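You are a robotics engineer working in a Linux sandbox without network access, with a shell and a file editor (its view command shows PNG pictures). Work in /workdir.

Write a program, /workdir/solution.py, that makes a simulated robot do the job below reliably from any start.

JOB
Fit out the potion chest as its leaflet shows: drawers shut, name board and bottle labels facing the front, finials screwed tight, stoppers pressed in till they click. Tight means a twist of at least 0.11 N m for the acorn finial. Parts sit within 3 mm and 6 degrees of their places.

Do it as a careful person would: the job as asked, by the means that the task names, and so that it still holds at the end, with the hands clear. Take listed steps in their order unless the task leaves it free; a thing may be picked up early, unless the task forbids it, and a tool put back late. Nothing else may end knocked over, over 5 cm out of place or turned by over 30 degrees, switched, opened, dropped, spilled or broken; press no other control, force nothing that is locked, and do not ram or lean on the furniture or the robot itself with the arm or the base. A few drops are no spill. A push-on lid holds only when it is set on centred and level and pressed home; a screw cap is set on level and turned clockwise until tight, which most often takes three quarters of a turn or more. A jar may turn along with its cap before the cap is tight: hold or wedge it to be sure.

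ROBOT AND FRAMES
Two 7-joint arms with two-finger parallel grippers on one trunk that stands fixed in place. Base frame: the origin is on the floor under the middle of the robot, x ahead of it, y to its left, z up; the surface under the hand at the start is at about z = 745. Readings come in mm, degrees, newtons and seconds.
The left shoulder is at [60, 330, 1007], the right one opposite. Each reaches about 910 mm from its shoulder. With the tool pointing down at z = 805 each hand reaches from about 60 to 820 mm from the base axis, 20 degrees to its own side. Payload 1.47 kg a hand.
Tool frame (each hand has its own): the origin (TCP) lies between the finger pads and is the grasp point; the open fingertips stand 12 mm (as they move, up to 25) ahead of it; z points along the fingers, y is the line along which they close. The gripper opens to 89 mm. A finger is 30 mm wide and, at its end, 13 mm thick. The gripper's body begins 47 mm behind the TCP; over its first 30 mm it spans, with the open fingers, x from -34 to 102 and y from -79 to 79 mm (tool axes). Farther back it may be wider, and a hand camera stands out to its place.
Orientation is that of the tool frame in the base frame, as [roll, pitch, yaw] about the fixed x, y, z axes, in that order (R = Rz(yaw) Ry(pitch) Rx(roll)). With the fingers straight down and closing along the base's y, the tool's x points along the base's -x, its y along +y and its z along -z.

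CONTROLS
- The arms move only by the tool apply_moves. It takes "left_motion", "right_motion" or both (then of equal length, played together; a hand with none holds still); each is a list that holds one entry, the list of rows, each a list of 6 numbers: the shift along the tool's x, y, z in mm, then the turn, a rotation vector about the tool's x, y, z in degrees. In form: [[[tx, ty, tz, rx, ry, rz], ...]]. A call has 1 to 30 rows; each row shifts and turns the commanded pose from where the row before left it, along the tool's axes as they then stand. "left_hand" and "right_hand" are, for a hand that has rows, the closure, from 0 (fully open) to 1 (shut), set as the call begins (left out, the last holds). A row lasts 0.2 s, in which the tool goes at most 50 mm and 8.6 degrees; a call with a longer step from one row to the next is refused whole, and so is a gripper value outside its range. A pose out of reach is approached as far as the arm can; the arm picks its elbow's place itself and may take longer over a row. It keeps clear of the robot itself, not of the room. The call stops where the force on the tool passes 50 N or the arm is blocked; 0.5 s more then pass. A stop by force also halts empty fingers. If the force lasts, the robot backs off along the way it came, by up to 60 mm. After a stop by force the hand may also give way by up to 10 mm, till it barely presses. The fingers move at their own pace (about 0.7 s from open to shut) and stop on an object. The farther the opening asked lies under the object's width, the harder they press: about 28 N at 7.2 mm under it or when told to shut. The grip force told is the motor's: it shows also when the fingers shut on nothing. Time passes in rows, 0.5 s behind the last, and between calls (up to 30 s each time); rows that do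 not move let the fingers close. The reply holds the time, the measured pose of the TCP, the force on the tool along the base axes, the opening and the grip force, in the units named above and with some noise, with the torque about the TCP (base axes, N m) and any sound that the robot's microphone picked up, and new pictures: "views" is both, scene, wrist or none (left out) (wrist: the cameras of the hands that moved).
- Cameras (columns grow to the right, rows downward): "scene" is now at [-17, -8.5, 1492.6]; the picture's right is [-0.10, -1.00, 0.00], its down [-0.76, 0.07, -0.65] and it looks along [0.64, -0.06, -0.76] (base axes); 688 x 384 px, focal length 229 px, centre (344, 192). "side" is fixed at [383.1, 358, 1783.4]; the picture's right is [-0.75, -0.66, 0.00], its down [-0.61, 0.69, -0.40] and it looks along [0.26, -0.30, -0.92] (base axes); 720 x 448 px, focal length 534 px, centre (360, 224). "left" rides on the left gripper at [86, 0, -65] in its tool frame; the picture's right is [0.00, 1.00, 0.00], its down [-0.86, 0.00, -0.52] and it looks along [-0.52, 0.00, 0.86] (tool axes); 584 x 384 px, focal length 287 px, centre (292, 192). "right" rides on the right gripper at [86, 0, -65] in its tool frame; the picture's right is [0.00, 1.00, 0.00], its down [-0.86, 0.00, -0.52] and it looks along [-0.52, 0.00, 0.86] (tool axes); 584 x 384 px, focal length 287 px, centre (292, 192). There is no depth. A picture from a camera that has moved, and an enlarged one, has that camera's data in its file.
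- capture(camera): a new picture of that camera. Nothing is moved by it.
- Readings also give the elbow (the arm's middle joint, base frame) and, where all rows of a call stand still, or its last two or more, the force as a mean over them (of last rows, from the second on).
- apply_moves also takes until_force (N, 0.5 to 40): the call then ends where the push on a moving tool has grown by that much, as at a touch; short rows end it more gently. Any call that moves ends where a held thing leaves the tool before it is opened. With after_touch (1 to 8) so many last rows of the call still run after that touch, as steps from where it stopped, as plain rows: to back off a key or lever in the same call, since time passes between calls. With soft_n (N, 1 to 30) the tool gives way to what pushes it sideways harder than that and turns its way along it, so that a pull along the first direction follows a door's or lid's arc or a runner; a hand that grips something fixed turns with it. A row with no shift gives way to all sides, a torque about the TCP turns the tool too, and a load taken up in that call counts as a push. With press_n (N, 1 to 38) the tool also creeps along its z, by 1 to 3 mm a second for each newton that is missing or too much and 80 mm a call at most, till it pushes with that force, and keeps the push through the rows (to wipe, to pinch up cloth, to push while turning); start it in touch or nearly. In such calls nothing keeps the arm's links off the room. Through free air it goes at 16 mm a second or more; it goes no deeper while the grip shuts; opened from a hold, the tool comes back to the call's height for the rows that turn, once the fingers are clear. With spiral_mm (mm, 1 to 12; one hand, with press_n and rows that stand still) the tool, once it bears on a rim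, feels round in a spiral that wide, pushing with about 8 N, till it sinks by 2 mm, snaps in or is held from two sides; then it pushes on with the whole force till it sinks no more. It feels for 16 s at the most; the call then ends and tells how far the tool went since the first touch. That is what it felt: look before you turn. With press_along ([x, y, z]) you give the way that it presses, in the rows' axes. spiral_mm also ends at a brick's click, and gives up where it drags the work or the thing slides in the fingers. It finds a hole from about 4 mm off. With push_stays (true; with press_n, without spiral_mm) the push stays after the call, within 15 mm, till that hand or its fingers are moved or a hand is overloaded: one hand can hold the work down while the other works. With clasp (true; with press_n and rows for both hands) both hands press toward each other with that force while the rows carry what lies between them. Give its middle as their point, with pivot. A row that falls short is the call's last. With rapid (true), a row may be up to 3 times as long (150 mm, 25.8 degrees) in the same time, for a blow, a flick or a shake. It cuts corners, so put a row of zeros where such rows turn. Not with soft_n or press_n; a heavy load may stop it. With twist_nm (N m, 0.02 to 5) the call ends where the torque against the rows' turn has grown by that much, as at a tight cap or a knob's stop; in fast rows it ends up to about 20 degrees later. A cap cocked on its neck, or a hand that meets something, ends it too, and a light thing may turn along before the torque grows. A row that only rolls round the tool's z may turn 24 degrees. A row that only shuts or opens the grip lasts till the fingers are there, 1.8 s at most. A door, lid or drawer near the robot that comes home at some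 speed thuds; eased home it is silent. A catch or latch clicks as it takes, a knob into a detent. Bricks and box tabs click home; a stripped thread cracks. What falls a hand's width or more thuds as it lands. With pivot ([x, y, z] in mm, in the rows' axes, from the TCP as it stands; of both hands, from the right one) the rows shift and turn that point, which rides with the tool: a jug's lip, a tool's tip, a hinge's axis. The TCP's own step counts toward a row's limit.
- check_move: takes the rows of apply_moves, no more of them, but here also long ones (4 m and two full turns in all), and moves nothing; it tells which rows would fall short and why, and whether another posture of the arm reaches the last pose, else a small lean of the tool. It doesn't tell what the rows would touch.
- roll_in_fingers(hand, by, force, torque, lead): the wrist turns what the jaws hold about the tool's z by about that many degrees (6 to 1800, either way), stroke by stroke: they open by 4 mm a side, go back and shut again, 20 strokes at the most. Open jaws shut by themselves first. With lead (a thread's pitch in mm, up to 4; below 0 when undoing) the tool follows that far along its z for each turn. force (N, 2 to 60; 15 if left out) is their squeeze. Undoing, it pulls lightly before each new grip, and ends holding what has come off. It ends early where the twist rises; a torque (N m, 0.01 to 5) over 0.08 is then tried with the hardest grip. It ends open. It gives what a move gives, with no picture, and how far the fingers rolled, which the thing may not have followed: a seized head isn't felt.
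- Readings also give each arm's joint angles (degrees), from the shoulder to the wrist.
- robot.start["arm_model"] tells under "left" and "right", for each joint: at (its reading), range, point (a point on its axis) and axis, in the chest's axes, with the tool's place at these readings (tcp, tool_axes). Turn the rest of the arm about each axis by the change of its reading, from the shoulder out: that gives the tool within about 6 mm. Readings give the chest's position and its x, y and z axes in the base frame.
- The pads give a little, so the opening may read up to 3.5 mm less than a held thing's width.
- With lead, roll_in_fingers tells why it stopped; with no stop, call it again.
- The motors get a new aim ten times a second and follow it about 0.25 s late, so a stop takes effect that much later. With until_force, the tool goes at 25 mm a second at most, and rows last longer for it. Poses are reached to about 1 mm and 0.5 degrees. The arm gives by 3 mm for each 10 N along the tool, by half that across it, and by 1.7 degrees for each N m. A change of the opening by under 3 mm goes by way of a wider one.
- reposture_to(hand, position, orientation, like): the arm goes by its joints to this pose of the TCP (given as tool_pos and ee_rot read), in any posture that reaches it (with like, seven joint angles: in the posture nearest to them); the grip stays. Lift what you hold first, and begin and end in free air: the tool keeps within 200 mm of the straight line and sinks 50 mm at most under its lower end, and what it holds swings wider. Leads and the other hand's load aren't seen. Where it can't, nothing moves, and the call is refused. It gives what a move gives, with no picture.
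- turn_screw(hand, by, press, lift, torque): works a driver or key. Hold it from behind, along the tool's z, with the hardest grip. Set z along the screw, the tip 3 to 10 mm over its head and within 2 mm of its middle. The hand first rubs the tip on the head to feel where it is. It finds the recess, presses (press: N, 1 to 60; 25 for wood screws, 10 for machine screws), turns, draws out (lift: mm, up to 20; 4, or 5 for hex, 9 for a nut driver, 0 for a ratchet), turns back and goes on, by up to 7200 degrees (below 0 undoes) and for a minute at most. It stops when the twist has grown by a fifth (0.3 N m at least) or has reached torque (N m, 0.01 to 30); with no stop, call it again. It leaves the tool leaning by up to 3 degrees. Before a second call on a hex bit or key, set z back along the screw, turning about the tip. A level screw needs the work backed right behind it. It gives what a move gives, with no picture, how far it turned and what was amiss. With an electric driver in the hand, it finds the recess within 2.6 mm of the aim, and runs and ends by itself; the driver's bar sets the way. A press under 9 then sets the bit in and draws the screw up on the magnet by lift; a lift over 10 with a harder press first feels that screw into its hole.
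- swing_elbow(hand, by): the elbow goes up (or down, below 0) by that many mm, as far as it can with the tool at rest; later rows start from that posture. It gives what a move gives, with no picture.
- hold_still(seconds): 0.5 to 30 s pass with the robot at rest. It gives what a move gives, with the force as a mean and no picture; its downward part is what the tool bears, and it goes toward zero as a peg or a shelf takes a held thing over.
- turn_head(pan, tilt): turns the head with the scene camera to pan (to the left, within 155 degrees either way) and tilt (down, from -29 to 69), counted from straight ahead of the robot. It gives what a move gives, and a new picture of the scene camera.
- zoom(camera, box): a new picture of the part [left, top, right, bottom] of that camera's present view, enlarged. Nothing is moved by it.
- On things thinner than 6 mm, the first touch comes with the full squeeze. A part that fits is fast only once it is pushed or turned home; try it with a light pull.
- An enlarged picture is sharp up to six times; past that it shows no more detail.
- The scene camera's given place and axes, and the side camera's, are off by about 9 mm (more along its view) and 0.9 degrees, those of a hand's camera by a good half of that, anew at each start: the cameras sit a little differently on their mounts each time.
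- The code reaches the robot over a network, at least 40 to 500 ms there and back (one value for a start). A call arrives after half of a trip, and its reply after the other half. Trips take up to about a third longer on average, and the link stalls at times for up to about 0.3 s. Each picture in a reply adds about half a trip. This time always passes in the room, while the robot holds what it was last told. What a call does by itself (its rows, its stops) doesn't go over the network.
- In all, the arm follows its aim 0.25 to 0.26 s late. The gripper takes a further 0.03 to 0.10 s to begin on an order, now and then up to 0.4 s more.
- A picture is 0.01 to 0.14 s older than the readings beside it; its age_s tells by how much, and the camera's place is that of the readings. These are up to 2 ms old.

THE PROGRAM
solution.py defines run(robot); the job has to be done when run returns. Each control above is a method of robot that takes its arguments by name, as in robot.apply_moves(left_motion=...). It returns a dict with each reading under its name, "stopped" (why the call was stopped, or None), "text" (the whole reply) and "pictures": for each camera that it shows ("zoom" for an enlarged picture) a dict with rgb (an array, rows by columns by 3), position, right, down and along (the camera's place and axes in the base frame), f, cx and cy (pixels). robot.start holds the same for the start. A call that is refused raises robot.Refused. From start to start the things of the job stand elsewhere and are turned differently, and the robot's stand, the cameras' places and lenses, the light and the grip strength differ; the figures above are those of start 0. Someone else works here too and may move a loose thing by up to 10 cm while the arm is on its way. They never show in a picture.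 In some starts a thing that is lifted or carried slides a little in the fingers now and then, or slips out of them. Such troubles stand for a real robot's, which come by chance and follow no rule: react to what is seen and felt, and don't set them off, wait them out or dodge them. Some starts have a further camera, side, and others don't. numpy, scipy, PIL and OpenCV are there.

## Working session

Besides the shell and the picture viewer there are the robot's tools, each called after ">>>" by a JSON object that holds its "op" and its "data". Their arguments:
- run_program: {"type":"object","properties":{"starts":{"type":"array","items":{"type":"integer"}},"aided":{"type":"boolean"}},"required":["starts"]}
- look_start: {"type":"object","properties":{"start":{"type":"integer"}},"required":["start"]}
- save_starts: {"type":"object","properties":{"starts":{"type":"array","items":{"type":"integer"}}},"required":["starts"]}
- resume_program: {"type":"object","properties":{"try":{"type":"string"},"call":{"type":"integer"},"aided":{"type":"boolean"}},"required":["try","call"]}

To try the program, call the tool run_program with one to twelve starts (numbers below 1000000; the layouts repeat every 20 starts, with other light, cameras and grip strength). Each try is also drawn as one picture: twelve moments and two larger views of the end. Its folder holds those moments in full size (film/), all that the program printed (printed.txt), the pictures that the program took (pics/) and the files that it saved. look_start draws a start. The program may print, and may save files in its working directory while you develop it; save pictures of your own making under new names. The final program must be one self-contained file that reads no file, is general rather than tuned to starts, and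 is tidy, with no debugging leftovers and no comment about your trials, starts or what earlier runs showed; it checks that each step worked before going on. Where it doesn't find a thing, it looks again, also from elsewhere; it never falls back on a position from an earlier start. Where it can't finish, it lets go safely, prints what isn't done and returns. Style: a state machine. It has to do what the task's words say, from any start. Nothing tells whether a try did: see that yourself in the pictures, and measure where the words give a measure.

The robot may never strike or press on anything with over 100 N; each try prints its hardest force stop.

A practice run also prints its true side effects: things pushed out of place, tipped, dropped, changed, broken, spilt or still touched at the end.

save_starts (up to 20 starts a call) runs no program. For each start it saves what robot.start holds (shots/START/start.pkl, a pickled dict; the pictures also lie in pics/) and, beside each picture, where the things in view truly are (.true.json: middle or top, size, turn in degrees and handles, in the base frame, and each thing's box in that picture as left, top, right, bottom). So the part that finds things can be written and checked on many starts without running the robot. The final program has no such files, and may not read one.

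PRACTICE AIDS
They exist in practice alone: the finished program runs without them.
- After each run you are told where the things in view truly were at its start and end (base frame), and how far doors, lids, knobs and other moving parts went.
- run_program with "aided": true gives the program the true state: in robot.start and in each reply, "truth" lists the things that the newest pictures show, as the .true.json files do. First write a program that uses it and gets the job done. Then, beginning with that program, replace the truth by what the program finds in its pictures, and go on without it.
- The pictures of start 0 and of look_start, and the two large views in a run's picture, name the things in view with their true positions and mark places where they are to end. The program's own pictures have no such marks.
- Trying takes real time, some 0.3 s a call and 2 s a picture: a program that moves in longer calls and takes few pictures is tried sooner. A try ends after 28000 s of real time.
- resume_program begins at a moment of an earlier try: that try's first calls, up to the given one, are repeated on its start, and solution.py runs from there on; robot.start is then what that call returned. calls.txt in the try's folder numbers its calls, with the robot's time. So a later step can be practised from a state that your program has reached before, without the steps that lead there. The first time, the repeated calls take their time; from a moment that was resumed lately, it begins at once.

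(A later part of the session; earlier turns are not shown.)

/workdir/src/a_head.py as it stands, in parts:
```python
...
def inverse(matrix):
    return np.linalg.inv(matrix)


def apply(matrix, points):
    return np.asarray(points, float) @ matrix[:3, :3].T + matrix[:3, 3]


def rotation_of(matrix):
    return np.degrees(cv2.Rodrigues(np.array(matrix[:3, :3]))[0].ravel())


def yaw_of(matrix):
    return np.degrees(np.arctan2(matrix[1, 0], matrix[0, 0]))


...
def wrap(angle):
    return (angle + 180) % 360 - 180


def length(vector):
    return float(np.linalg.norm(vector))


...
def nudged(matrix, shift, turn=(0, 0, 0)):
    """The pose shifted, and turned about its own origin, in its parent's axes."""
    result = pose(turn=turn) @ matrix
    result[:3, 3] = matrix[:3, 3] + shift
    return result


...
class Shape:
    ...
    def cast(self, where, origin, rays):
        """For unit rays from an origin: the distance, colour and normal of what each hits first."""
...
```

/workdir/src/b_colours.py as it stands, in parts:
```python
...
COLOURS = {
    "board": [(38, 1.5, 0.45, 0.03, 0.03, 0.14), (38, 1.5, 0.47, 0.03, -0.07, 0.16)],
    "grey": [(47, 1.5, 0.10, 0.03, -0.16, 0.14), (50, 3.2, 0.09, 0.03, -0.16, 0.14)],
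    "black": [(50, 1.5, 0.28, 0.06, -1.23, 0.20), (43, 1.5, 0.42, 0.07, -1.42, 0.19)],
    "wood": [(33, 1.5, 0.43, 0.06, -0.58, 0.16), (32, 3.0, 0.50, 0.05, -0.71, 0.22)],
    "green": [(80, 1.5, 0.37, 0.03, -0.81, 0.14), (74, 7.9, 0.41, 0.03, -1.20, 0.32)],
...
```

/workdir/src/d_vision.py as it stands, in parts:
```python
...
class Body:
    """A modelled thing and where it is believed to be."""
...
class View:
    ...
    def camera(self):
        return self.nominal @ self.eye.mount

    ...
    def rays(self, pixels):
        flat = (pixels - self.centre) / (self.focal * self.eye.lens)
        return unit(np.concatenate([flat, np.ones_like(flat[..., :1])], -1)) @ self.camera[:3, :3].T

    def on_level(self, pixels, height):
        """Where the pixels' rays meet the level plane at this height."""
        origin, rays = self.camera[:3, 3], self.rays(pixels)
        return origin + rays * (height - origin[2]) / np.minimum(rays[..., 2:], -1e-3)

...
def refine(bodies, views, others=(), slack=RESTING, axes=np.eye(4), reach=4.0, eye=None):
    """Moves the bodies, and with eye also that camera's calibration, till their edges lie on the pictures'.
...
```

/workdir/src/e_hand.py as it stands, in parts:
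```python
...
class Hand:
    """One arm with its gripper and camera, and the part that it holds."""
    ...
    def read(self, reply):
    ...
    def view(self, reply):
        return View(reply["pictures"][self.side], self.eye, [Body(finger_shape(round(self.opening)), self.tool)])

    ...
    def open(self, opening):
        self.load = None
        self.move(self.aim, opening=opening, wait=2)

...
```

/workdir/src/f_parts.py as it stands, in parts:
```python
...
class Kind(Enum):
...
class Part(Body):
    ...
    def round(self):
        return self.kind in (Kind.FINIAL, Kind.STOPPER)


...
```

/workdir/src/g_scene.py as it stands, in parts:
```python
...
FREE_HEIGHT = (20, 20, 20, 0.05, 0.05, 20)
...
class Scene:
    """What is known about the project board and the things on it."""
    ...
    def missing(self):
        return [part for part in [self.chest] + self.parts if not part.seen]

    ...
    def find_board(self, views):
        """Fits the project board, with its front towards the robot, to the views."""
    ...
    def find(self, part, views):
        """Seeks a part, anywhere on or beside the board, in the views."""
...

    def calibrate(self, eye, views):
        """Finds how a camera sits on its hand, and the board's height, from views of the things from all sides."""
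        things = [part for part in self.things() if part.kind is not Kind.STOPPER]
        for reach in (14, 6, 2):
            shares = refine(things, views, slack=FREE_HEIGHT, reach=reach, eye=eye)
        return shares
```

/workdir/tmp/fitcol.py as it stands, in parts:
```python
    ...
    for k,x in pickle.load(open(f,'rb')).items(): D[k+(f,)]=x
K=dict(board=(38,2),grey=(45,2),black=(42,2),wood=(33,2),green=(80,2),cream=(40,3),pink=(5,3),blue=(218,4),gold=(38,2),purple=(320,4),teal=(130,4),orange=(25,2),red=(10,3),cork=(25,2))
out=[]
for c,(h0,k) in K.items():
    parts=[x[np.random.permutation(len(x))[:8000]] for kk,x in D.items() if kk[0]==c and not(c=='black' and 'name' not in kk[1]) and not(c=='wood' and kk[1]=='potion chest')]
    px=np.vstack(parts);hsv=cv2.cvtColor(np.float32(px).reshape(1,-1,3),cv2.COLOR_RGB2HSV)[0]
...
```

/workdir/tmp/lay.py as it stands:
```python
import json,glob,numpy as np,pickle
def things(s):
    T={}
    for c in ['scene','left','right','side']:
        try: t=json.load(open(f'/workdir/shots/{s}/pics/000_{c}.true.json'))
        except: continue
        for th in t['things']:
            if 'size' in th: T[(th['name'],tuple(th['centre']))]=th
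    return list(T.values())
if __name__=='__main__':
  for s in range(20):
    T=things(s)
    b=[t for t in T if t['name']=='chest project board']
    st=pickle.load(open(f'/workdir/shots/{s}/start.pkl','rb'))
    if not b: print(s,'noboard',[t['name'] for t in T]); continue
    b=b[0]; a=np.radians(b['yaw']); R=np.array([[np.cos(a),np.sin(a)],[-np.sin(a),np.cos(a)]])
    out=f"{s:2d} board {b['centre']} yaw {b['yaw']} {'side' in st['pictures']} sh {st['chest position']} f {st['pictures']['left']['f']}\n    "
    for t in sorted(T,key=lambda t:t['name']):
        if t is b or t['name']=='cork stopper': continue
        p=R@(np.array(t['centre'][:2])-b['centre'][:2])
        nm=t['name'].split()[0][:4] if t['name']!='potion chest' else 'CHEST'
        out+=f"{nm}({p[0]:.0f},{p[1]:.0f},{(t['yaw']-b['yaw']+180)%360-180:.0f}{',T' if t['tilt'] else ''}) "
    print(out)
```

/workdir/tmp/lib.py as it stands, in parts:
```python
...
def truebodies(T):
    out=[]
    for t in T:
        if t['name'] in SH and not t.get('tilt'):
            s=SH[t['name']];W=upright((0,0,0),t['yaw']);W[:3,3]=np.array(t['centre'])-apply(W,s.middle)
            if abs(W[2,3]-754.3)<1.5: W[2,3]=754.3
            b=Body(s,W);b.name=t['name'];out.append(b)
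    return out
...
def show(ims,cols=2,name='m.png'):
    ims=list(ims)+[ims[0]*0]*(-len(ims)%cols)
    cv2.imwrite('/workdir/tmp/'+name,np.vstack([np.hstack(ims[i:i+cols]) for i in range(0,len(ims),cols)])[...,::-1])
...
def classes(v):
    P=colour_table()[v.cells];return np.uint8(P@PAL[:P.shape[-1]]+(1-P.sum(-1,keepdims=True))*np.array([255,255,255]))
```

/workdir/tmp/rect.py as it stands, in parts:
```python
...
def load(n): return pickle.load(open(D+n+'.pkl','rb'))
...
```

>>> {"op": "run_program", "data": {"starts": [0,2,7,10,13,38]}}

```text
start 0: the program ran to its end; ended at 74 s after 31 calls; force stops 0; side effects: none; picture: runs/011_start0/film.png
truly, at the start (base frame, mm): potion chest middle [683.0, -133.0, 854.0], turned -87.0 degrees; pink chest drawer middle [469.0, 152.0, 773.0], turned -87.0 degrees; cream chest drawer middle [473.0, 57.0, 773.0], turned -87.0 degrees; blue chest drawer middle [464.0, 247.0, 773.0], turned -87.0 degrees; potions name board middle [701.0, 158.0, 783.0], turned -87.0 degrees; purple potion bottle middle [600.0, 183.0, 789.0], turned -62.0 degrees; teal potion bottle middle [628.0, 115.0, 789.0], turned -117.0 degrees; orange potion bottle middle [621.0, 255.0, 789.0], turned -102.0 degrees; red potion bottle middle [567.0, 88.0, 789.0], turned 34.0 degrees; acorn finial middle [609.0, 41.0, 770.0], turned 110.0 degrees; acorn finial middle [677.0, 37.0, 770.0], turned 93.0 degrees; cork stopper middle [441.0, -55.0, 770.0], turned 93.0 degrees; cork stopper middle [444.0, -115.0, 770.0], turned 93.0 degrees; cork stopper middle [447.0, -175.0, 770.0], turned 93.0 degrees; cork stopper middle [450.0, -234.0, 770.0], turned 93.0 degrees; chest project board middle [574.0, 2.0, 755.0], turned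 -87.0 degrees
truly, at the end (base frame, mm): potion chest middle [683.0, -133.0, 854.0], turned -87.0 degrees; pink chest drawer middle [469.0, 152.0, 773.0], turned -87.0 degrees; cream chest drawer middle [473.0, 57.0, 773.0], turned -87.0 degrees; blue chest drawer middle [464.0, 247.0, 773.0], turned -87.0 degrees; potions name board middle [701.0, 158.0, 783.0], turned -87.0 degrees; purple potion bottle middle [600.0, 183.0, 789.0], turned -62.0 degrees; teal potion bottle middle [628.0, 115.0, 789.0], turned -117.0 degrees; orange potion bottle middle [621.0, 255.0, 789.0], turned -102.0 degrees; red potion bottle middle [567.0, 88.0, 789.0], turned 34.0 degrees; acorn finial middle [609.0, 41.0, 770.0], turned 110.0 degrees; acorn finial middle [677.0, 37.0, 770.0], turned 93.0 degrees; cork stopper middle [441.0, -55.0, 770.0], turned 93.0 degrees; cork stopper middle [444.0, -115.0, 770.0], turned 93.0 degrees; cork stopper middle [447.0, -175.0, 770.0], turned 93.0 degrees; cork stopper middle [450.0, -234.0, 770.0], turned 93.0 degrees; chest project board middle [574.0, 2.0, 755.0], turned -87.0 degrees
board True [586.23 -13.37 754.09] -87.64240432707314
chest 0.45 (array([ 696.43, -145.46,  854.86]), -87)
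pink drawer 0.65 (array([477.09, 152.17, 773.05]), -102)
cream drawer 0.4 (array([480.54,  67.36, 773.04]), -87)
blue drawer 0.58 (array([474.83, 242.67, 773.  ]), -94)
name board 0.36 (array([697.45, 166.55, 782.95]), -87)
left finial 0.39 (array([619.24,  34.1 , 770.57]), 0)
right finial 0.36 (array([690.44,  25.94, 770.59]), 1)
purple bottle 0.27 (array([610.66, 181.61, 789.03]), -67)
teal bottle 0.33 (array([628.16, 124.07, 789.09]), -116)
orange bottle 0.35 (array([635.29, 246.84, 789.01]), -163)
red bottle 0.28 (array([577.63,  93.45, 789.08]), 128)
purple bottle's stopper 0.25 False
teal bottle's stopper 0.25 False
orange bottle's stopper 0.25 False
red bottle's stopper 0.25 False
right -150 [501.61 -23.52 884.41]
right -150 [544.9  -23.34 998.06]
right -75 [580.96  -1.9  893.37]
right 0 [628.27   0.7  936.15]
right 75 None
right 150 [575.49 -42.55 893.37]
left -150 [496.83 104.3  885.32]
left -150 [540.2  110.25 998.74]
left -75 [578.96  94.87 894.15]
left 0 [625.24  99.22 936.93]
left 75 [625.86 176.98 892.32]
left 150 [566.93 133.19 894.15]
real 140.98900270462036 cpu 32.341522319 sim 73.6 calls 31

start 2: the program ran to its end; ended at 68 s after 33 calls; force stops 0; side effects: none; picture: runs/011_start2/film.png
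truly, at the start (base frame, mm): potion chest middle [517.0, -213.0, 854.0], turned 116.0 degrees; pink chest drawer middle [302.0, 90.0, 773.0], turned -90.0 degrees; cream chest drawer middle [302.0, -5.0, 773.0], turned -90.0 degrees; blue chest drawer middle [302.0, 185.0, 773.0], turned -90.0 degrees; potions name board middle [534.0, 86.0, 783.0], turned -90.0 degrees; purple potion bottle middle [442.0, 123.0, 789.0], turned -15.0 degrees; teal potion bottle middle [459.0, 45.0, 789.0], turned -120.0 degrees; orange potion bottle middle [459.0, 185.0, 789.0], turned -105.0 degrees; red potion bottle middle [394.0, 35.0, 789.0], turned -70.0 degrees; acorn finial middle [429.0, -35.0, 770.0], turned 90.0 degrees; acorn finial middle [504.0, -34.0, 770.0], turned 90.0 degrees; cork stopper middle [264.0, -115.0, 770.0], turned 90.0 degrees; cork stopper middle [264.0, -175.0, 770.0], turned 90.0 degrees; cork stopper middle [264.0, -235.0, 770.0], turned 90.0 degrees; cork stopper middle [264.0, -295.0, 770.0], turned 90.0 degrees; chest project board middle [399.0, -65.0, 755.0], turned -90.0 degrees
truly, at the end (base frame, mm): potion chest middle [517.0, -213.0, 854.0], turned 116.0 degrees; pink chest drawer middle [302.0, 90.0, 773.0], turned -90.0 degrees; cream chest drawer middle [302.0, -5.0, 773.0], turned -90.0 degrees; blue chest drawer middle [302.0, 185.0, 773.0], turned -90.0 degrees; potions name board middle [534.0, 86.0, 783.0], turned -90.0 degrees; purple potion bottle middle [442.0, 123.0, 789.0], turned -15.0 degrees; teal potion bottle middle [459.0, 45.0, 789.0], turned -120.0 degrees; orange potion bottle middle [459.0, 185.0, 789.0], turned -105.0 degrees; red potion bottle middle [394.0, 35.0, 789.0], turned -70.0 degrees; acorn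 finial middle [429.0, -35.0, 770.0], turned 90.0 degrees; acorn finial middle [504.0, -34.0, 770.0], turned 90.0 degrees; cork stopper middle [264.0, -115.0, 770.0], turned 90.0 degrees; cork stopper middle [264.0, -175.0, 770.0], turned 90.0 degrees; cork stopper middle [264.0, -235.0, 770.0], turned 90.0 degrees; cork stopper middle [264.0, -295.0, 770.0], turned 90.0 degrees; chest project board middle [399.0, -65.0, 755.0], turned -90.0 degrees
board True [399.72 -65.64 754.48] -90.29700013574751
chest 0.5 (array([ 517.12, -217.5 ,  854.85]), 115)
pink drawer 0.57 (array([310.34,  90.88, 773.02]), -90)
cream drawer 0.44 (array([310.55,  -1.86, 773.28]), -90)
blue drawer 0.63 (array([311.03, 186.33, 773.37]), -90)
name board 0.57 (array([541.15,  86.35, 783.25]), -89)
left finial 0.85 (array([437.9 , -32.34, 770.96]), 0)
right finial 0.84 (array([513.02, -33.04, 770.9 ]), 0)
purple bottle 0.54 (array([447.46, 125.42, 789.41]), -16)
teal bottle 0.41 (array([466.77,  48.09, 789.55]), -126)
orange bottle 0.45 (array([463.73, 185.8 , 789.52]), -107)
red bottle 0.38 (array([401.76,  37.91, 789.53]), -78)
purple bottle's stopper 0.55 (array([ 263.41, -297.78,  767.73]), 0)
teal bottle's stopper 0.51 (array([ 263.94, -177.21,  767.73]), 0)
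orange bottle's stopper 0.48 (array([ 263.67, -237.38,  767.73]), 0)
red bottle's stopper 0.36 (array([ 264.53, -116.64,  767.73]), 0)
right -150 [315.3  -86.14 884.92]
right -150 [358.42 -81.1  998.56]
right -75 [391.11 -55.2  893.85]
right 0 [448.15 -38.75 958.05]
right 75 [ 520.58 -169.97  954.69]
right 150 [ 366.03 -155.63 1000.85]
left -150 [316.66  75.17 885.92]
left -150 [360.11  68.98 999.05]
left -75 [392.9  44.5 894.5]
left 0 [438.04  36.15 937.31]
left 75 [459.58 110.13 892.87]
left 150 [391.65  83.69 894.5 ]
real 133.8077404499054 cpu 27.914001789 sim 68.2 calls 33

start 7: the program ran to its end; ended at 83 s after 34 calls; force stops 0; side effects: none; picture: runs/011_start7/film.png
truly, at the start (base frame, mm): potion chest middle [571.0, -238.0, 854.0], turned 163.0 degrees; pink chest drawer middle [378.0, 42.0, 773.0], turned -92.0 degrees; cream chest drawer middle [376.0, -67.0, 773.0], turned 104.0 degrees; blue chest drawer middle [394.0, 123.0, 773.0], turned -76.0 degrees; potions name board middle [611.0, 29.0, 783.0], turned -92.0 degrees; purple potion bottle middle [512.0, 63.0, 789.0], turned -67.0 degrees; teal potion bottle middle [534.0, -8.0, 789.0], turned -122.0 degrees; orange potion bottle middle [539.0, 132.0, 789.0], turned -107.0 degrees; red potion bottle middle [469.0, -16.0, 789.0], turned -72.0 degrees; acorn finial middle [511.0, -79.0, 770.0], turned 126.0 degrees; acorn finial middle [576.0, -90.0, 770.0], turned 88.0 degrees; cork stopper middle [333.0, -161.0, 770.0], turned 88.0 degrees; cork stopper middle [331.0, -221.0, 770.0], turned 88.0 degrees; cork stopper middle [329.0, -281.0, 770.0], turned 88.0 degrees; cork stopper middle [327.0, -341.0, 770.0], turned 88.0 degrees; chest project board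 middle [470.0, -116.0, 755.0], turned -92.0 degrees
truly, at the end (base frame, mm): potion chest middle [571.0, -238.0, 854.0], turned 163.0 degrees; pink chest drawer middle [378.0, 42.0, 773.0], turned -92.0 degrees; cream chest drawer middle [376.0, -67.0, 773.0], turned 104.0 degrees; blue chest drawer middle [394.0, 123.0, 773.0], turned -76.0 degrees; potions name board middle [611.0, 29.0, 783.0], turned -92.0 degrees; purple potion bottle middle [512.0, 63.0, 789.0], turned -67.0 degrees; teal potion bottle middle [534.0, -8.0, 789.0], turned -122.0 degrees; orange potion bottle middle [539.0, 132.0, 789.0], turned -107.0 degrees; red potion bottle middle [469.0, -16.0, 789.0], turned -72.0 degrees; acorn finial middle [511.0, -79.0, 770.0], turned 126.0 degrees; acorn finial middle [576.0, -90.0, 770.0], turned 88.0 degrees; cork stopper middle [333.0, -161.0, 770.0], turned 88.0 degrees; cork stopper middle [331.0, -221.0, 770.0], turned 88.0 degrees; cork stopper middle [329.0, -281.0, 770.0], turned 88.0 degrees; cork stopper middle [327.0, -341.0, 770.0], turned 88.0 degrees; chest project board middle [470.0, -116.0, 755.0], turned -92.0 degrees
board True [ 474.78 -113.43  753.5 ] -92.21593763101782
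chest 0.58 (array([ 574.  , -247.25,  854.16]), 164)
pink drawer 0.69 (array([377.26,  38.6 , 772.63]), -92)
cream drawer 0.5 (array([373.95, -66.33, 772.6 ]), 104)
blue drawer 0.59 (array([396.95, 122.23, 773.07]), -77)
name board 0.47 (array([614.57,  26.15, 782.49]), -92)
left finial 0.87 (array([508.32, -79.82, 770.07]), -1)
right finial 0.86 (array([579.55, -96.62, 770.05]), 0)
purple bottle 0.47 (array([512.81,  59.22, 788.63]), 18)
teal bottle 0.48 (array([534.52, -11.6 , 788.62]), -129)
orange bottle 0.46 (array([540.95, 129.21, 788.64]), -109)
red bottle 0.48 (array([469.96, -19.01, 788.57]), -85)
purple bottle's stopper 0.55 (array([ 329.75, -339.39,  766.74]), 0)
teal bottle's stopper 0.52 (array([ 332.22, -279.58,  766.74]), 0)
orange bottle's stopper 0.4 (array([ 332.74, -171.08,  766.74]), 0)
red bottle's stopper 0.39 (array([ 334.75, -219.45,  766.74]), 0)
right -150 [ 389.18 -117.8   883.38]
right -150 [ 432.1  -120.33  997.29]
right -75 [ 470.25 -101.1   892.55]
right 0 [ 518.12 -102.12  935.3 ]
right 75 [ 601.79 -268.28  984.34]
right 150 [ 461.55 -142.15  892.55]
left -150 [393.66  26.91 883.88]
left -150 [436.95  21.91 998.5 ]
left -75 [470.81  -5.5  893.58]
left 0 [519.43 -13.47 936.34]
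left 75 [540.64  64.11 891.04]
left 150 [470.65  38.37 893.58]
real 135.26945424079895 cpu 31.514514301 sim 82.8 calls 34

start 10: the program ran to its end; ended at 72 s after 28 calls; force stops 0; side effects: none; picture: runs/011_start10/film.png
truly, at the start (base frame, mm): potion chest middle [675.0, -92.0, 854.0], turned -92.0 degrees; pink chest drawer middle [482.0, 208.0, 773.0], turned -92.0 degrees; cream chest drawer middle [480.0, 113.0, 773.0], turned -92.0 degrees; blue chest drawer middle [485.0, 303.0, 773.0], turned -92.0 degrees; potions name board middle [715.0, 197.0, 783.0], turned -92.0 degrees; purple potion bottle middle [615.0, 230.0, 789.0], turned -67.0 degrees; teal potion bottle middle [639.0, 159.0, 789.0], turned -122.0 degrees; orange potion bottle middle [656.0, 312.0, 789.0], turned -57.0 degrees; red potion bottle middle [573.0, 151.0, 789.0], turned -72.0 degrees; acorn finial middle [606.0, 80.0, 770.0], turned 88.0 degrees; acorn finial middle [681.0, 78.0, 770.0], turned 88.0 degrees; cork stopper middle [439.0, 4.0, 770.0], turned 88.0 degrees; cork stopper middle [438.0, -56.0, 770.0], turned 88.0 degrees; cork stopper middle [436.0, -116.0, 770.0], turned 88.0 degrees; cork stopper middle [435.0, -176.0, 770.0], turned 88.0 degrees; chest project board middle [576.0, 51.0, 755.0], turned -92.0 degrees
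truly, at the end (base frame, mm): potion chest middle [675.0, -92.0, 854.0], turned -92.0 degrees; pink chest drawer middle [482.0, 208.0, 773.0], turned -92.0 degrees; cream chest drawer middle [480.0, 113.0, 773.0], turned -92.0 degrees; blue chest drawer middle [485.0, 303.0, 773.0], turned -92.0 degrees; potions name board middle [715.0, 197.0, 783.0], turned -92.0 degrees; purple potion bottle middle [615.0, 230.0, 789.0], turned -67.0 degrees; teal potion bottle middle [639.0, 159.0, 789.0], turned -122.0 degrees; orange potion bottle middle [656.0, 312.0, 789.0], turned -57.0 degrees; red potion bottle middle [573.0, 151.0, 789.0], turned -72.0 degrees; acorn finial middle [606.0, 80.0, 770.0], turned 88.0 degrees; acorn finial middle [681.0, 78.0, 770.0], turned 88.0 degrees; cork stopper middle [439.0, 4.0, 770.0], turned 88.0 degrees; cork stopper middle [438.0, -56.0, 770.0], turned 88.0 degrees; cork stopper middle [436.0, -116.0, 770.0], turned 88.0 degrees; cork stopper middle [435.0, -176.0, 770.0], turned 88.0 degrees; chest project board middle [576.0, 51.0, 755.0], turned -92.0 degrees
board True [579.96  48.02 753.94] -91.87257714952675
chest 0.65 (array([667.  , -92.03, 854.69]), -91)
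pink drawer 0.7 (array([470.93, 208.19, 773.05]), -92)
cream drawer 0.44 (array([483.4 , 105.79, 772.98]), 86)
blue drawer 0.67 (array([488.58, 299.27, 773.06]), -93)
name board 0.5 (array([728.21, 190.6 , 782.87]), -91)
left finial 0.75 (array([596.68,  79.93, 770.45]), 0)
right finial 0.65 (array([692.15,  67.11, 770.45]), -1)
purple bottle 0.33 (array([604.85, 230.27, 788.97]), -65)
teal bottle 0.29 (array([632.  , 154.45, 788.93]), -163)
orange bottle 0.4 (array([644.62, 311.48, 788.91]), -24)
red bottle 0.42 (array([563.96, 151.64, 788.95]), -73)
purple bottle's stopper 0.4 (array([ 429.85, -182.71,  767.2 ]), 0)
teal bottle's stopper 0.37 (array([435.06, -63.36, 767.18]), -1)
orange bottle's stopper 0.35 (array([435.58,  -0.64, 767.2 ]), 1)
red bottle's stopper 0.33 (array([ 429.76, -119.37,  767.2 ]), 0)
right -150 [494.86  30.08 884.5 ]
right -150 [538.17  33.99 998.19]
right -75 [571.88  58.83 893.48]
right 0 None
right 75 None
right 150 [570.4   17.82 893.48]
left -150 [500.82 158.37 885.1 ]
left -150 [543.52 168.78 998.98]
left -75 [582.8  155.54 894.23]
left 0 [630.32 163.64 937.03]
left 75 [624.38 242.56 892.16]
left 150 [569.36 194.79 894.23]
real 133.58513522148132 cpu 31.1623353 sim 71.7 calls 28

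start 13: the program ran to its end; ended at 75 s after 34 calls; force stops 0; side effects: none; picture: runs/011_start13/film.png
truly, at the start (base frame, mm): potion chest middle [574.0, -241.0, 854.0], turned -88.0 degrees; pink chest drawer middle [365.0, 48.0, 773.0], turned -88.0 degrees; cream chest drawer middle [368.0, -47.0, 773.0], turned -88.0 degrees; blue chest drawer middle [362.0, 143.0, 773.0], turned -88.0 degrees; potions name board middle [598.0, 50.0, 783.0], turned -88.0 degrees; purple potion bottle middle [505.0, 92.0, 789.0], turned -20.0 degrees; teal potion bottle middle [524.0, 8.0, 789.0], turned -118.0 degrees; orange potion bottle middle [520.0, 148.0, 789.0], turned -103.0 degrees; red potion bottle middle [459.0, -4.0, 789.0], turned -68.0 degrees; acorn finial middle [492.0, -88.0, 770.0], turned -25.0 degrees; acorn finial middle [571.0, -71.0, 770.0], turned 92.0 degrees; cork stopper middle [333.0, -158.0, 770.0], turned 92.0 degrees; cork stopper middle [335.0, -218.0, 770.0], turned 92.0 degrees; cork stopper middle [336.0, -278.0, 770.0], turned 92.0 degrees; cork stopper middle [338.0, -338.0, 770.0], turned 92.0 degrees; chest project board middle [467.0, -104.0, 755.0], turned -88.0 degrees
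truly, at the end (base frame, mm): potion chest middle [574.0, -241.0, 854.0], turned -88.0 degrees; pink chest drawer middle [365.0, 48.0, 773.0], turned -88.0 degrees; cream chest drawer middle [368.0, -47.0, 773.0], turned -88.0 degrees; blue chest drawer middle [362.0, 143.0, 773.0], turned -88.0 degrees; potions name board middle [598.0, 50.0, 783.0], turned -88.0 degrees; purple potion bottle middle [505.0, 92.0, 789.0], turned -20.0 degrees; teal potion bottle middle [524.0, 8.0, 789.0], turned -118.0 degrees; orange potion bottle middle [520.0, 148.0, 789.0], turned -103.0 degrees; red potion bottle middle [459.0, -4.0, 789.0], turned -68.0 degrees; acorn finial middle [492.0, -88.0, 770.0], turned -25.0 degrees; acorn finial middle [571.0, -71.0, 770.0], turned 92.0 degrees; cork stopper middle [333.0, -158.0, 770.0], turned 92.0 degrees; cork stopper middle [335.0, -218.0, 770.0], turned 92.0 degrees; cork stopper middle [336.0, -278.0, 770.0], turned 92.0 degrees; cork stopper middle [338.0, -338.0, 770.0], turned 92.0 degrees; chest project board middle [467.0, -104.0, 755.0], turned -88.0 degrees
board True [ 466.09 -101.82  754.15] -89.01379464785037
chest 0.66 (array([ 588.22, -252.68,  854.74]), -88)
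pink drawer 0.63 (array([363.68,  49.57, 773.25]), -93)
cream drawer 0.45 (array([386.51, -43.81, 773.14]), 92)
blue drawer 0.61 (array([364.67, 142.6 , 773.26]), -89)
name board 0.31 (array([606.29,  49.67, 783.07]), -93)
left finial 0.83 (array([502.29, -97.37, 770.64]), 1)
right finial 0.78 (array([584.18, -79.47, 770.65]), 0)
purple bottle 0.51 (array([504.96,  94.35, 789.28]), 162)
teal bottle 0.41 (array([526.33,   9.98, 789.22]), -121)
orange bottle 0.44 (array([525.31, 150.28, 789.22]), -124)
red bottle 0.35 (array([466.57,  -9.29, 789.18]), -69)
purple bottle's stopper 0.55 (array([ 334.24, -282.31,  767.4 ]), 0)
teal bottle's stopper 0.55 (array([ 335.74, -344.38,  767.39]), -1)
orange bottle's stopper 0.5 (array([ 338.01, -228.08,  767.4 ]), 1)
red bottle's stopper 0.46 (array([ 334.54, -161.89,  767.4 ]), 0)
right -150 [ 381.29 -109.66  884.64]
right -150 [ 424.78 -110.99  998.29]
right -75 [460.79 -90.39 893.55]
right 0 [508.29 -88.76 936.37]
right 75 [ 598.28 -251.48  985.88]
right 150 [ 454.97 -130.86  893.55]
left -150 [378.37  36.87 884.85]
left -150 [421.76  31.73 998.97]
left -75 [456.69   6.39 894.14]
left 0 [503.73   0.12 936.94]
left 75 [522.97  76.54 891.94]
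left 150 [453.52  48.61 894.14]
real 127.11703133583069 cpu 28.917323344 sim 74.5 calls 34

start 38: the program ran to its end; ended at 65 s after 31 calls; force stops 0; side effects: none; picture: runs/011_start38/film.png
truly, at the start (base frame, mm): potion chest middle [622.0, -79.0, 854.0], turned 161.0 degrees; pink chest drawer middle [428.0, 199.0, 773.0], turned -91.0 degrees; cream chest drawer middle [428.0, 104.0, 773.0], turned -91.0 degrees; blue chest drawer middle [429.0, 294.0, 773.0], turned -91.0 degrees; potions name board middle [661.0, 192.0, 783.0], turned -91.0 degrees; purple potion bottle middle [561.0, 223.0, 789.0], turned -66.0 degrees; teal potion bottle middle [586.0, 153.0, 789.0], turned -121.0 degrees; orange potion bottle middle [587.0, 293.0, 789.0], turned -106.0 degrees; red potion bottle middle [520.0, 143.0, 789.0], turned -71.0 degrees; acorn finial middle [575.0, 57.0, 770.0], turned -147.0 degrees; acorn finial middle [644.0, 62.0, 770.0], turned 86.0 degrees; cork stopper middle [389.0, -5.0, 770.0], turned 89.0 degrees; cork stopper middle [389.0, -65.0, 770.0], turned 89.0 degrees; cork stopper middle [388.0, -125.0, 770.0], turned 89.0 degrees; cork stopper middle [387.0, -185.0, 770.0], turned 89.0 degrees; chest project board middle [525.0, 43.0, 755.0], turned -91.0 degrees
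truly, at the end (base frame, mm): potion chest middle [622.0, -79.0, 854.0], turned 161.0 degrees; pink chest drawer middle [428.0, 199.0, 773.0], turned -91.0 degrees; cream chest drawer middle [428.0, 104.0, 773.0], turned -91.0 degrees; blue chest drawer middle [429.0, 294.0, 773.0], turned -91.0 degrees; potions name board middle [661.0, 192.0, 783.0], turned -91.0 degrees; purple potion bottle middle [561.0, 223.0, 789.0], turned -66.0 degrees; teal potion bottle middle [586.0, 153.0, 789.0], turned -121.0 degrees; orange potion bottle middle [587.0, 293.0, 789.0], turned -106.0 degrees; red potion bottle middle [520.0, 143.0, 789.0], turned -71.0 degrees; acorn finial middle [575.0, 57.0, 770.0], turned -147.0 degrees; acorn finial middle [644.0, 62.0, 770.0], turned 86.0 degrees; cork stopper middle [389.0, -5.0, 770.0], turned 89.0 degrees; cork stopper middle [389.0, -65.0, 770.0], turned 89.0 degrees; cork stopper middle [388.0, -125.0, 770.0], turned 89.0 degrees; cork stopper middle [387.0, -185.0, 770.0], turned 89.0 degrees; chest project board middle [525.0, 43.0, 755.0], turned -91.0 degrees
board True [532.75  38.63 753.92] -90.8004813457342
chest 0.5 (array([629.82, -81.67, 854.66]), 165)
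pink drawer 0.58 (array([430.69, 211.26, 773.  ]), -91)
cream drawer 0.44 (array([446.91,  96.26, 772.97]), 89)
blue drawer 0.66 (array([451.27, 289.4 , 772.97]), 89)
name board 0.64 (array([670.75, 185.22, 782.89]), -91)
left finial 0.63 (array([652.65,  53.49, 770.42]), -1)
right finial 0.58 (array([583.06,  48.19, 770.44]), 1)
purple bottle 0.25 False
teal bottle 0.25 False
orange bottle 0.25 False
red bottle 0.25 False
purple bottle's stopper 0.49 (array([ 388.73, -182.77,  767.18]), 0)
teal bottle's stopper 0.38 (array([ 389.86, -125.02,  767.19]), 0)
orange bottle's stopper 0.35 (array([390.42, -59.44, 767.18]), -1)
red bottle's stopper 0.25 False
right -150 [448.42  17.74 884.23]
right -150 [491.42  23.14 997.84]
right -75 [524.06  49.01 893.12]
right 0 [570.64  57.81 935.93]
right 75 None
right 150 [ 499.3   -51.41 1000.14]
left -150 [450.18 150.67 884.95]
left -150 [493.37 159.22 999.23]
left -75 [534.21 145.54 894.35]
left 0 [581.22 154.   937.16]
left 75 [576.24 233.02 892.06]
left 150 [518.51 185.19 894.35]
real 121.0512683391571 cpu 25.42579794 sim 64.9 calls 31
```

```bash
cd /workdir/tmp; ls -la ../runs/011_start0/ | head -20; cat >> lib.py <<'E'
class Refused(Exception): pass
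def logviews(run):
    "views of a logged run in order: (call number, side, view); hands"
    start,log=pickle.load(open(f'/workdir/runs/{run}/log.pkl','rb'))
    class R: pass
    R.start=start;H={k:Hand(R,k) for k in('left','right')};V=[]
    for i,(n,kw,r) in enumerate(log):
        if isinstance(r,str): continue
        if n=='capture' and kw['camera'] in H: v=H[kw['camera']].view(r);v.side=kw['camera'];v.call=i+1;v.truth=r.get('truth');v.opening=H[v.side].opening;V.append(v)
        elif 'left_tool_pos' in r: [h.read(r) for h in H.values()]
    return H,V
def errors(sc,T):
    E=[]
    for p in sc.things():
        b=min(T,key=lambda t:length(t['centre']-p.middle));E.append([*(p.middle-b['centre']),0 if p.round else wrap(yaw_of(p.where)-b['yaw'])])
    return np.array(E)
E
cat > t6.py <<'E'
from lib import *
from lay import things
for s in sys.argv[1:]:
    H,V=logviews('011_start'+s);sc=Scene();T=things(int(s));sc.find_board(V[:2])
    for p in sc.missing(): sc.find(p,V[:2])
    for side in('right','left'):
        t=time.time();vs=[v for v in V if v.side==side];eye=H[side].eye
        sh=sc.calibrate(eye,vs);E=errors(sc,T)
        print(s,side,eye.mount[:3,3],rotation_of(eye.mount),round(eye.lens,4),np.round(sh,2),round(time.time()-t,1));print('    med',np.median(E[:11],0),'\n',E[:11].T.round(1))
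E
python t6.py 0 2 7
```

```text
total 12812
drwxr-xr-x  4 agent agent     4096 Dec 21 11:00 .
drwxr-xr-x 16 agent agent     4096 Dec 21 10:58 ..
-rw-r--r--  1 agent agent      635 Jan  1  1970 calls.txt
drwxr-xr-x  2 agent agent     4096 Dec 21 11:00 film
-rw-r--r--  1 agent agent  1140394 Jan  1  1970 film.png
-rw-r--r--  1 agent agent 11897294 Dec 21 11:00 log.pkl
drwxr-xr-x  2 agent agent     4096 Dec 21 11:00 pics
-rw-r--r--  1 agent agent     1232 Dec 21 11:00 printed.txt
-rw-r--r--  1 agent agent    50084 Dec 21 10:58 solution.py
0 right [ 4.49 -7.4   6.32] [ 0.07  0.84 -0.39] 0.9983 [0.83 0.92 0.88 0.91 0.8  0.83 0.87 0.79 0.85 0.87 0.84] 14.8
    med [-0.2   0.26 -0.56  0.  ] 
 [[  0.8  -0.9  -0.2  -0.8  -0.2  -0.3   0.1  -0.5   0.    1.8   0.3]
 [  0.1   0.3   0.1   0.4   0.7  -0.3   0.3   0.8   0.    2.7  -0.1]
 [  0.2  -1.1  -1.   -1.1  -0.5   0.2   0.3  -0.2  -0.6  -2.7  -0.6]
 [ -0.1  -0.   -0.    0.   -0.2   0.    0.    0.5   1.7 -59.1 179.9]]
0 left [ -2.46   3.62 -12.56] [ 0.41 -0.41 -0.12] 0.9964 [0.78 0.9  0.78 0.87 0.73 0.78 0.83 0.73 0.75 0.85 0.7 ] 19.3
    med [-0.12  0.93  0.72 -0.12] 
 [[  0.1  -1.7  -1.   -1.2  -0.1  -0.6   0.   -0.7  -0.1   0.1  -0.1]
 [  0.4   1.3   0.9   1.8   1.5   0.4   0.6   1.9   0.9   1.3   0.7]
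 [  1.7   0.2   0.4   0.1   0.7   1.1   1.    0.7   0.5   0.9   0.6]
 [ -0.1  -0.1  -0.2  -0.3  -0.3   0.    0.   -0.3   1.2 -61.1 177.5]]
2 right [ 6.23 -0.7   0.29] [ 0.03 -0.21 -0.41] 1.0005 [0.78 0.9  0.89 0.94 0.72 0.85 0.87 0.81 0.82 0.87 0.83] 18.3
    med [-0.15  0.99  1.48 -0.03] 
 [[-0.6 -1.1 -1.2 -0.9  0.  -0.3 -0.1 -0.  -0.   0.1 -0.1]
 [ 0.2  1.2  1.1  1.5 -0.1  0.9 -0.2  1.3  1.   1.1  1. ]
 [ 1.6  1.3  1.1  1.1  1.1  2.   2.   1.5  1.5  1.7  1.4]
 [-0.6 -0.  -0.  -0.1 -0.1  0.   0.  -0.8  0.8 -0.8  0.9]]
2 left [-2.14 -7.18 -9.86] [ 0.21  0.38 -0.16] 0.9994 [0.8  0.86 0.8  0.87 0.75 0.81 0.85 0.78 0.76 0.82 0.79] 17.0
    med [-0.92  1.26 -0.17  0.17] 
 [[-0.3 -2.5 -2.  -2.9 -0.5 -0.6 -0.2 -1.2 -0.6 -1.5 -0.9]
 [ 0.9  1.2  0.9  1.5  1.3  1.2  0.5  1.8  1.6  2.2  1.3]
 [ 0.3 -0.4 -0.6 -0.2 -0.7  0.1  0.   0.1 -0.3 -0.1 -0.2]
 [-0.5  0.3  0.4  0.2  0.3  0.   0.  -0.4  1.3  0.6  0. ]]
7 right [-0.52  1.31 -2.47] [ 0.34 -0.14 -0.28] 0.9984 [0.82 0.9  0.88 0.88 0.74 0.83 0.85 0.75 0.86 0.89 0.81] 11.5
    med [0.33 0.34 0.62 0.  ] 
 [[ 1.2  0.3  0.6 -0.5  0.1  0.2  0.9  0.2  0.7  0.6  0.3]
 [-0.   0.9  0.4  0.6  0.3  0.6  0.2  0.   0.1  0.3  0.4]
 [ 1.4 -0.1  0.4 -0.1  0.6  1.3  1.5  0.7  0.6  0.9  0.6]
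 [ 0.4  0.  -0.3 -0.2 -0.1  0.   0.  91.2  1.2 -0.9  0.2]]
7 left [-1.61  1.83  7.19] [0.06 0.37 0.23] 0.9984 [0.84 0.9  0.86 0.88 0.74 0.84 0.89 0.79 0.83 0.85 0.85] 11.4
    med [ 1.79 -0.14  0.13  0.  ] 
 [[ 1.9  1.8  2.   1.1  1.3  1.4  2.1  1.5  1.9  2.   1.6]
 [-0.3  0.3  0.3 -0.1 -0.1  0.3 -0.2 -0.5 -0.5 -0.4 -0.1]
 [ 1.3 -0.4 -0.3 -0.5  0.1  0.9  0.9  0.2  0.1  0.1  0.1]
 [ 0.3  0.  -0.6 -0.3 -0.1  0.   0.  89.3  1.6 -0.1 -0.6]]
```

```bash
cd /workdir; python - <<'E'
s=open('src/g_scene.py').read()
a=s.index('    def calibrate')
s=s[:a]+'''    def calibrate(self, hand, views):
        """Finds how a camera sits on its hand from views of the things from all sides; gives the board's height."""
        for reach in (14, 5, 2):
            things = [part for part in self.things() if part.kind is not Kind.STOPPER]
            refine(things, views, slack=FREE_HEIGHT, reach=reach, eye=hand.eye)
            level = np.median([part.where[2, 3] for part in things])
            if reach == 14:
                self.board.where[2, 3] = level
                for part in [self.chest] + self.parts:
                    self.find(part, views)
        return level
'''
open('src/g_scene.py','w').write(s)
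E
cd tmp; cat > t7.py <<'E'
from lib import *
from lay import things
names=list(COLOURS)
def harvest(v,B,board,fix,D,n=300):
    H,W=v.image.shape[:2];pix=np.stack(np.meshgrid(np.arange(W)+.5,np.arange(H)+.5),-1).reshape(-1,2);rays=v.rays(pix);o=v.camera[:3,3]
    dep=np.full(len(rays),np.inf);lab=np.full(len(rays),-1)
    A=B+[Body(f.shape,board.where) for f in fix[:2]]+[board]+v.blinds;N=[b.name for b in B]+['rack','rack','','finger']
    for k,b in enumerate(A):
        d,col,_=b.shape.cast(b.where,o,rays);m=d<dep;dep[m]=d[m];lab[m]=col[m]+100*k
    L=apply(inverse(board.where),v.on_level(pix,745))
    lab[(lab<0)&(L[:,0]>-200)&(L[:,0]<320)&(((L[:,1]>180)&(L[:,1]<200))|((L[:,0]>120)&(L[:,1]>180)&(L[:,1]<300)))]=5001
    lab=np.float32(lab.reshape(H,W));ok=(cv2.erode(lab,np.ones((5,5)))==cv2.dilate(lab,np.ones((5,5))))&(lab>=0)
    for l in np.unique(lab[ok]).astype(int):
        k=l//100;nm='' if k==50 else N[k]
        px=v.image[ok&(lab==l)]
        if nm=='finger': px=px[px.max(1)<55]
        px=px[np.random.permutation(len(px))[:n]]
        D.setdefault((names[l%100],nm),[]).append(px)
if __name__=='__main__':
  D={};out={}
  for s in sys.argv[2:]:
    H,V=logviews('011_start'+s);sc=Scene();T=things(int(s));sc.find_board(V[:2])
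    for p in sc.missing(): sc.find(p,V[:2])
    for side in('right','left'):
        t=time.time();vs=[v for v in V if v.side==side];eye=H[side].eye
        lev=sc.calibrate(H[side],vs);E=errors(sc,T);refine([sc.board],vs,reach=15);refine([sc.board],vs,reach=4)
        print(s,side,eye.mount[:3,3],rotation_of(eye.mount),round(eye.lens,4),round(lev,2),round(time.time()-t,1),[p.name for p in sc.missing()]);print('    med',np.median(E[:11],0),'yaw',E[:11,3].round(),'xy',np.hypot(*(E-np.median(E,0))[:,:2].T).round(1))
        B=truebodies(T)
        for b in B: b.where=nudged(b.where,np.median(E[:11,:3],0))
        refine(B,vs,slack=(1,1,1,.05,.05,1),reach=3)
        for v in vs: harvest(v,B,sc.board,sc.fixtures,D)
  pickle.dump({k:np.vstack(x) for k,x in D.items()},open(f'pix_{sys.argv[1]}.pkl','wb'))
E
export OMP_NUM_THREADS=1 OPENBLAS_NUM_THREADS=1; python t7.py a 0 2 7 > a.txt 2>&1 & python t7.py b 10 13 38 > b.txt 2>&1; wait; cat a.txt b.txt
```

```text
0 right [ 4.49 -7.41  6.31] [ 0.07  0.84 -0.39] 0.9983 753.42 65.9 []
    med [-0.2   0.25 -0.57  0.  ] yaw [-0. -0. -0.  0. -0.  0.  0.  0.  2.  1. -0.] xy [0.8 0.9 0.1 0.8 0.6 0.4 0.3 0.9 0.1 3.  0.5 0.4 2.1 0.2 0.7]
0 left [ -2.49   3.62 -12.61] [ 0.41 -0.4  -0.12] 0.9966 754.64 73.9 []
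    med [-0.12  0.9   0.72 -0.15] yaw [-0. -0. -0. -0. -0.  0.  0. -0.  1. -1. -2.] xy [1.  1.2 0.4 1.3 1.1 0.2 0.8 1.3 0.6 1.  0.6 1.  1.8 0.8 1.3]
2 right [ 6.23 -0.7   0.3 ] [ 0.04 -0.21 -0.41] 1.0005 755.37 80.9 []
    med [-0.14  0.98  1.48 -0.03] yaw [-1. -0. -0. -0. -0.  0.  0. -1.  1. -1.  1.] xy [0.7 0.6 0.6 0.7 1.2 0.3 1.2 0.8 0.6 0.7 0.5 0.6 0.2 0.4 0.2]
2 left [-2.13 -7.17 -9.87] [ 0.21  0.37 -0.16] 0.9994 753.7 71.1 []
    med [-0.93  1.26 -0.16  0.16] yaw [-1.  0.  0.  0.  0.  0.  0. -0.  1.  1. -0.] xy [0.8 1.5 1.1 1.9 0.4 0.4 1.1 0.6 0.5 1.1 0.1 0.9 1.7 7.6 1.4]
7 right [-0.51  1.31 -2.5 ] [ 0.34 -0.14 -0.26] 0.9985 754.66 84.7 []
    med [0.61 0.31 0.61 0.  ] yaw [   0. -180.   -0.   -0.   -0.    0.    0.    1.    1. -121.    0.] xy [ 0.7 14.2  0.3  1.1  0.4  0.5  0.4  0.4  0.2  0.4  0.2  1.4  1.2  0.8  1.1]
7 left [-1.6   1.83  7.19] [0.06 0.36 0.23] 0.9985 754.13 66.6 []
    med [ 1.79 -0.13  0.11 -0.07] yaw [ 0. -0. -1. -0. -0.  0.  0. -1.  2. -0. -1.] xy [0.2 0.7 0.7 0.7 0.6 0.7 0.4 0.4 0.2 0.2 0.3 7.  6.1 0.4 0.8]
10 right [-1.45  5.09  7.77] [-0.23  0.24  0.34] 0.9994 754.58 48.6 []
    med [-0.15 -0.05  0.68  0.38] yaw [ 0.  0.  0.  0.  0.  0.  0.  1.  2. -1. -0.] xy [0.6 0.9 0.8 0.9 0.1 0.9 1.2 0.8 0.4 0.8 0.6 1.5 0.9 0.2 0.9]
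10 left [ 0.43  1.6  10.06] [ 0.59  0.53 -0.24] 0.9967 754.12 68.0 []
    med [ 0.31 -1.17  0.27  0.14] yaw [   1.    1.    1. -179.    1.    0.    0.    0.   -2.    0.   -1.] xy [ 0.8  0.9  1.2 13.7  0.1  0.7  1.1  0.5  0.3  0.4  0.1  9.8  1.8  1.   0.9]
13 right [-2.12  0.82  8.99] [ 0.08  0.5  -0.02] 0.9968 757.08 92.1 []
    med [0.17 1.15 3.09 0.  ] yaw [  -0.   -0.  178.   -0.    3.    0.    0.    0. -125. -121.    1.] xy [  0.9   1.4 266.4   1.6  56.5   0.5   0.2   1.6   1.1   1.9   0.6   1.6   2.    1.6   1. ]
13 left [-4.21 -3.56 11.14] [ 0.42  0.46 -0.02] 1.0008 754.31 65.9 []
    med [ 1.02  1.    0.6  -0.06] yaw [-0.  0. -0. -0. -0.  0.  0.  0. -1.  1. -1.] xy [1.6 1.1 0.6 1.2 1.2 1.2 1.1 0.9 0.3 1.3 0.1 1.9 2.3 1.5 1.3]
38 right [-1.95 -1.82  8.6 ] [ 0.09 -0.11 -0.08] 0.9944 755.89 60.0 []
    med [-0.1   0.5   1.97  0.27] yaw [-1.  0.  0.  0.  0.  0.  0.  2.  1. -1. -1.] xy [0.5 1.3 1.2 1.6 0.3 0.2 0.4 1.  0.2 0.2 1.  1.9 1.6 1.5 0.9]
38 left [ 7.42 -7.68  2.26] [-0.17  0.03 -0.38] 1.0001 754.46 76.4 []
    med [0.38 1.37 0.47 0.5 ] yaw [-0.  1.  1.  1.  1.  0.  0.  1. -0.  1.  0.] xy [0.8 0.  0.7 0.3 0.4 0.4 0.2 0.2 0.3 0.2 0.6 2.7 6.  2.1 1.6]
```

```bash
cd /workdir/tmp; export OMP_NUM_THREADS=1 OPENBLAS_NUM_THREADS=1; sed -i "s/black=(42,2),wood=(33,2),green=(80,2),cream=(40,3)/black=(42,3),wood=(33,4),green=(80,3),cream=(40,3)/; s/board=(38,2)/board=(38,3)/; s/cork=(25,2)/cork=(25,3)/; s/red=(10,3)/red=(10,4)/; s/not(c=='black' and 'name' not in kk\[1\])/not(c=='black' and 'bottle' in kk[1])/" fitcol.py; mv pix.pkl old_pix.pkl; python fitcol.py
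cat > t8.py <<'E'
from lib import *
ims=[]
for s,idx in(('0',(1,4)),('38',(0,10)),('13',(4,5))):
    H,V=logviews('011_start'+s)
    for i in idx: v=V[i];ims+=[np.uint8(v.image.clip(0,255)),classes(v)]
show([cv2.resize(i,None,fx=.8,fy=.8,interpolation=cv2.INTER_AREA) for i in ims],4)
E
python t8.py
```

```text
    "board": [(38, 1.5, 0.44, 0.03, 0.05, 0.14), (38, 1.5, 0.46, 0.03, -0.03, 0.14),
              (37, 1.5, 0.47, 0.03, -0.23, 0.23)],
    "grey": [(55, 4.4, 0.09, 0.03, -0.13, 0.14), (48, 1.5, 0.10, 0.03, -0.14, 0.14)],
    "black": [(52, 6.4, 0.23, 0.05, -1.29, 0.24), (44, 1.5, 0.38, 0.06, -1.53, 0.14),
              (40, 1.5, 0.24, 0.04, -1.64, 0.35)],
    "wood": [(32, 1.5, 0.55, 0.06, -0.35, 0.15), (34, 1.5, 0.44, 0.05, -0.53, 0.18),
             (34, 1.5, 0.52, 0.03, -0.64, 0.14), (32, 1.5, 0.58, 0.08, -0.76, 0.25)],
    "green": [(80, 1.5, 0.37, 0.03, -0.82, 0.14), (73, 4.7, 0.41, 0.03, -1.12, 0.16),
              (76, 4.5, 0.46, 0.04, -1.70, 0.52)],
    "cream": [(43, 1.9, 0.32, 0.03, 0.04, 0.18), (39, 1.7, 0.37, 0.03, -0.27, 0.17),
              (38, 1.5, 0.45, 0.04, -0.67, 0.33)],
    "pink": [(3, 2.0, 0.39, 0.03, -0.10, 0.27), (11, 3.6, 0.53, 0.03, -0.61, 0.15),
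             (9, 3.8, 0.58, 0.03, -0.98, 0.23)],
    "blue": [(213, 1.5, 0.35, 0.05, -0.39, 0.25), (216, 1.5, 0.37, 0.10, -1.39, 0.44),
             (214, 1.5, 0.18, 0.06, -1.43, 0.32), (276, 68.8, 0.10, 0.03, -1.55, 0.28)],
    "gold": [(40, 1.5, 0.78, 0.05, -0.04, 0.25), (37, 1.5, 0.88, 0.04, -0.41, 0.15)],
    "purple": [(292, 5.7, 0.36, 0.07, -0.69, 0.21), (350, 13.5, 0.30, 0.03, -0.87, 0.25),
               (313, 12.5, 0.33, 0.06, -0.88, 0.23), (16, 7.5, 0.38, 0.04, -0.92, 0.31)],
    "teal": [(166, 2.8, 0.51, 0.07, -0.57, 0.22), (154, 6.3, 0.39, 0.05, -0.74, 0.25),
             (113, 21.3, 0.27, 0.03, -0.91, 0.20), (68, 15.6, 0.34, 0.04, -0.95, 0.27)],
    "orange": [(25, 2.0, 0.74, 0.08, -0.21, 0.26), (25, 1.5, 0.79, 0.03, -0.44, 0.23)],
    "red": [(7, 4.0, 0.59, 0.10, -0.28, 0.23), (3, 2.4, 0.66, 0.06, -0.37, 0.22),
            (12, 3.7, 0.69, 0.03, -0.62, 0.16), (20, 4.2, 0.63, 0.04, -0.63, 0.23)],
    "cork": [(25, 1.5, 0.47, 0.06, -0.55, 0.14), (25, 1.5, 0.54, 0.05, -0.77, 0.15),
             (26, 1.5, 0.64, 0.04, -1.10, 0.22)],
```

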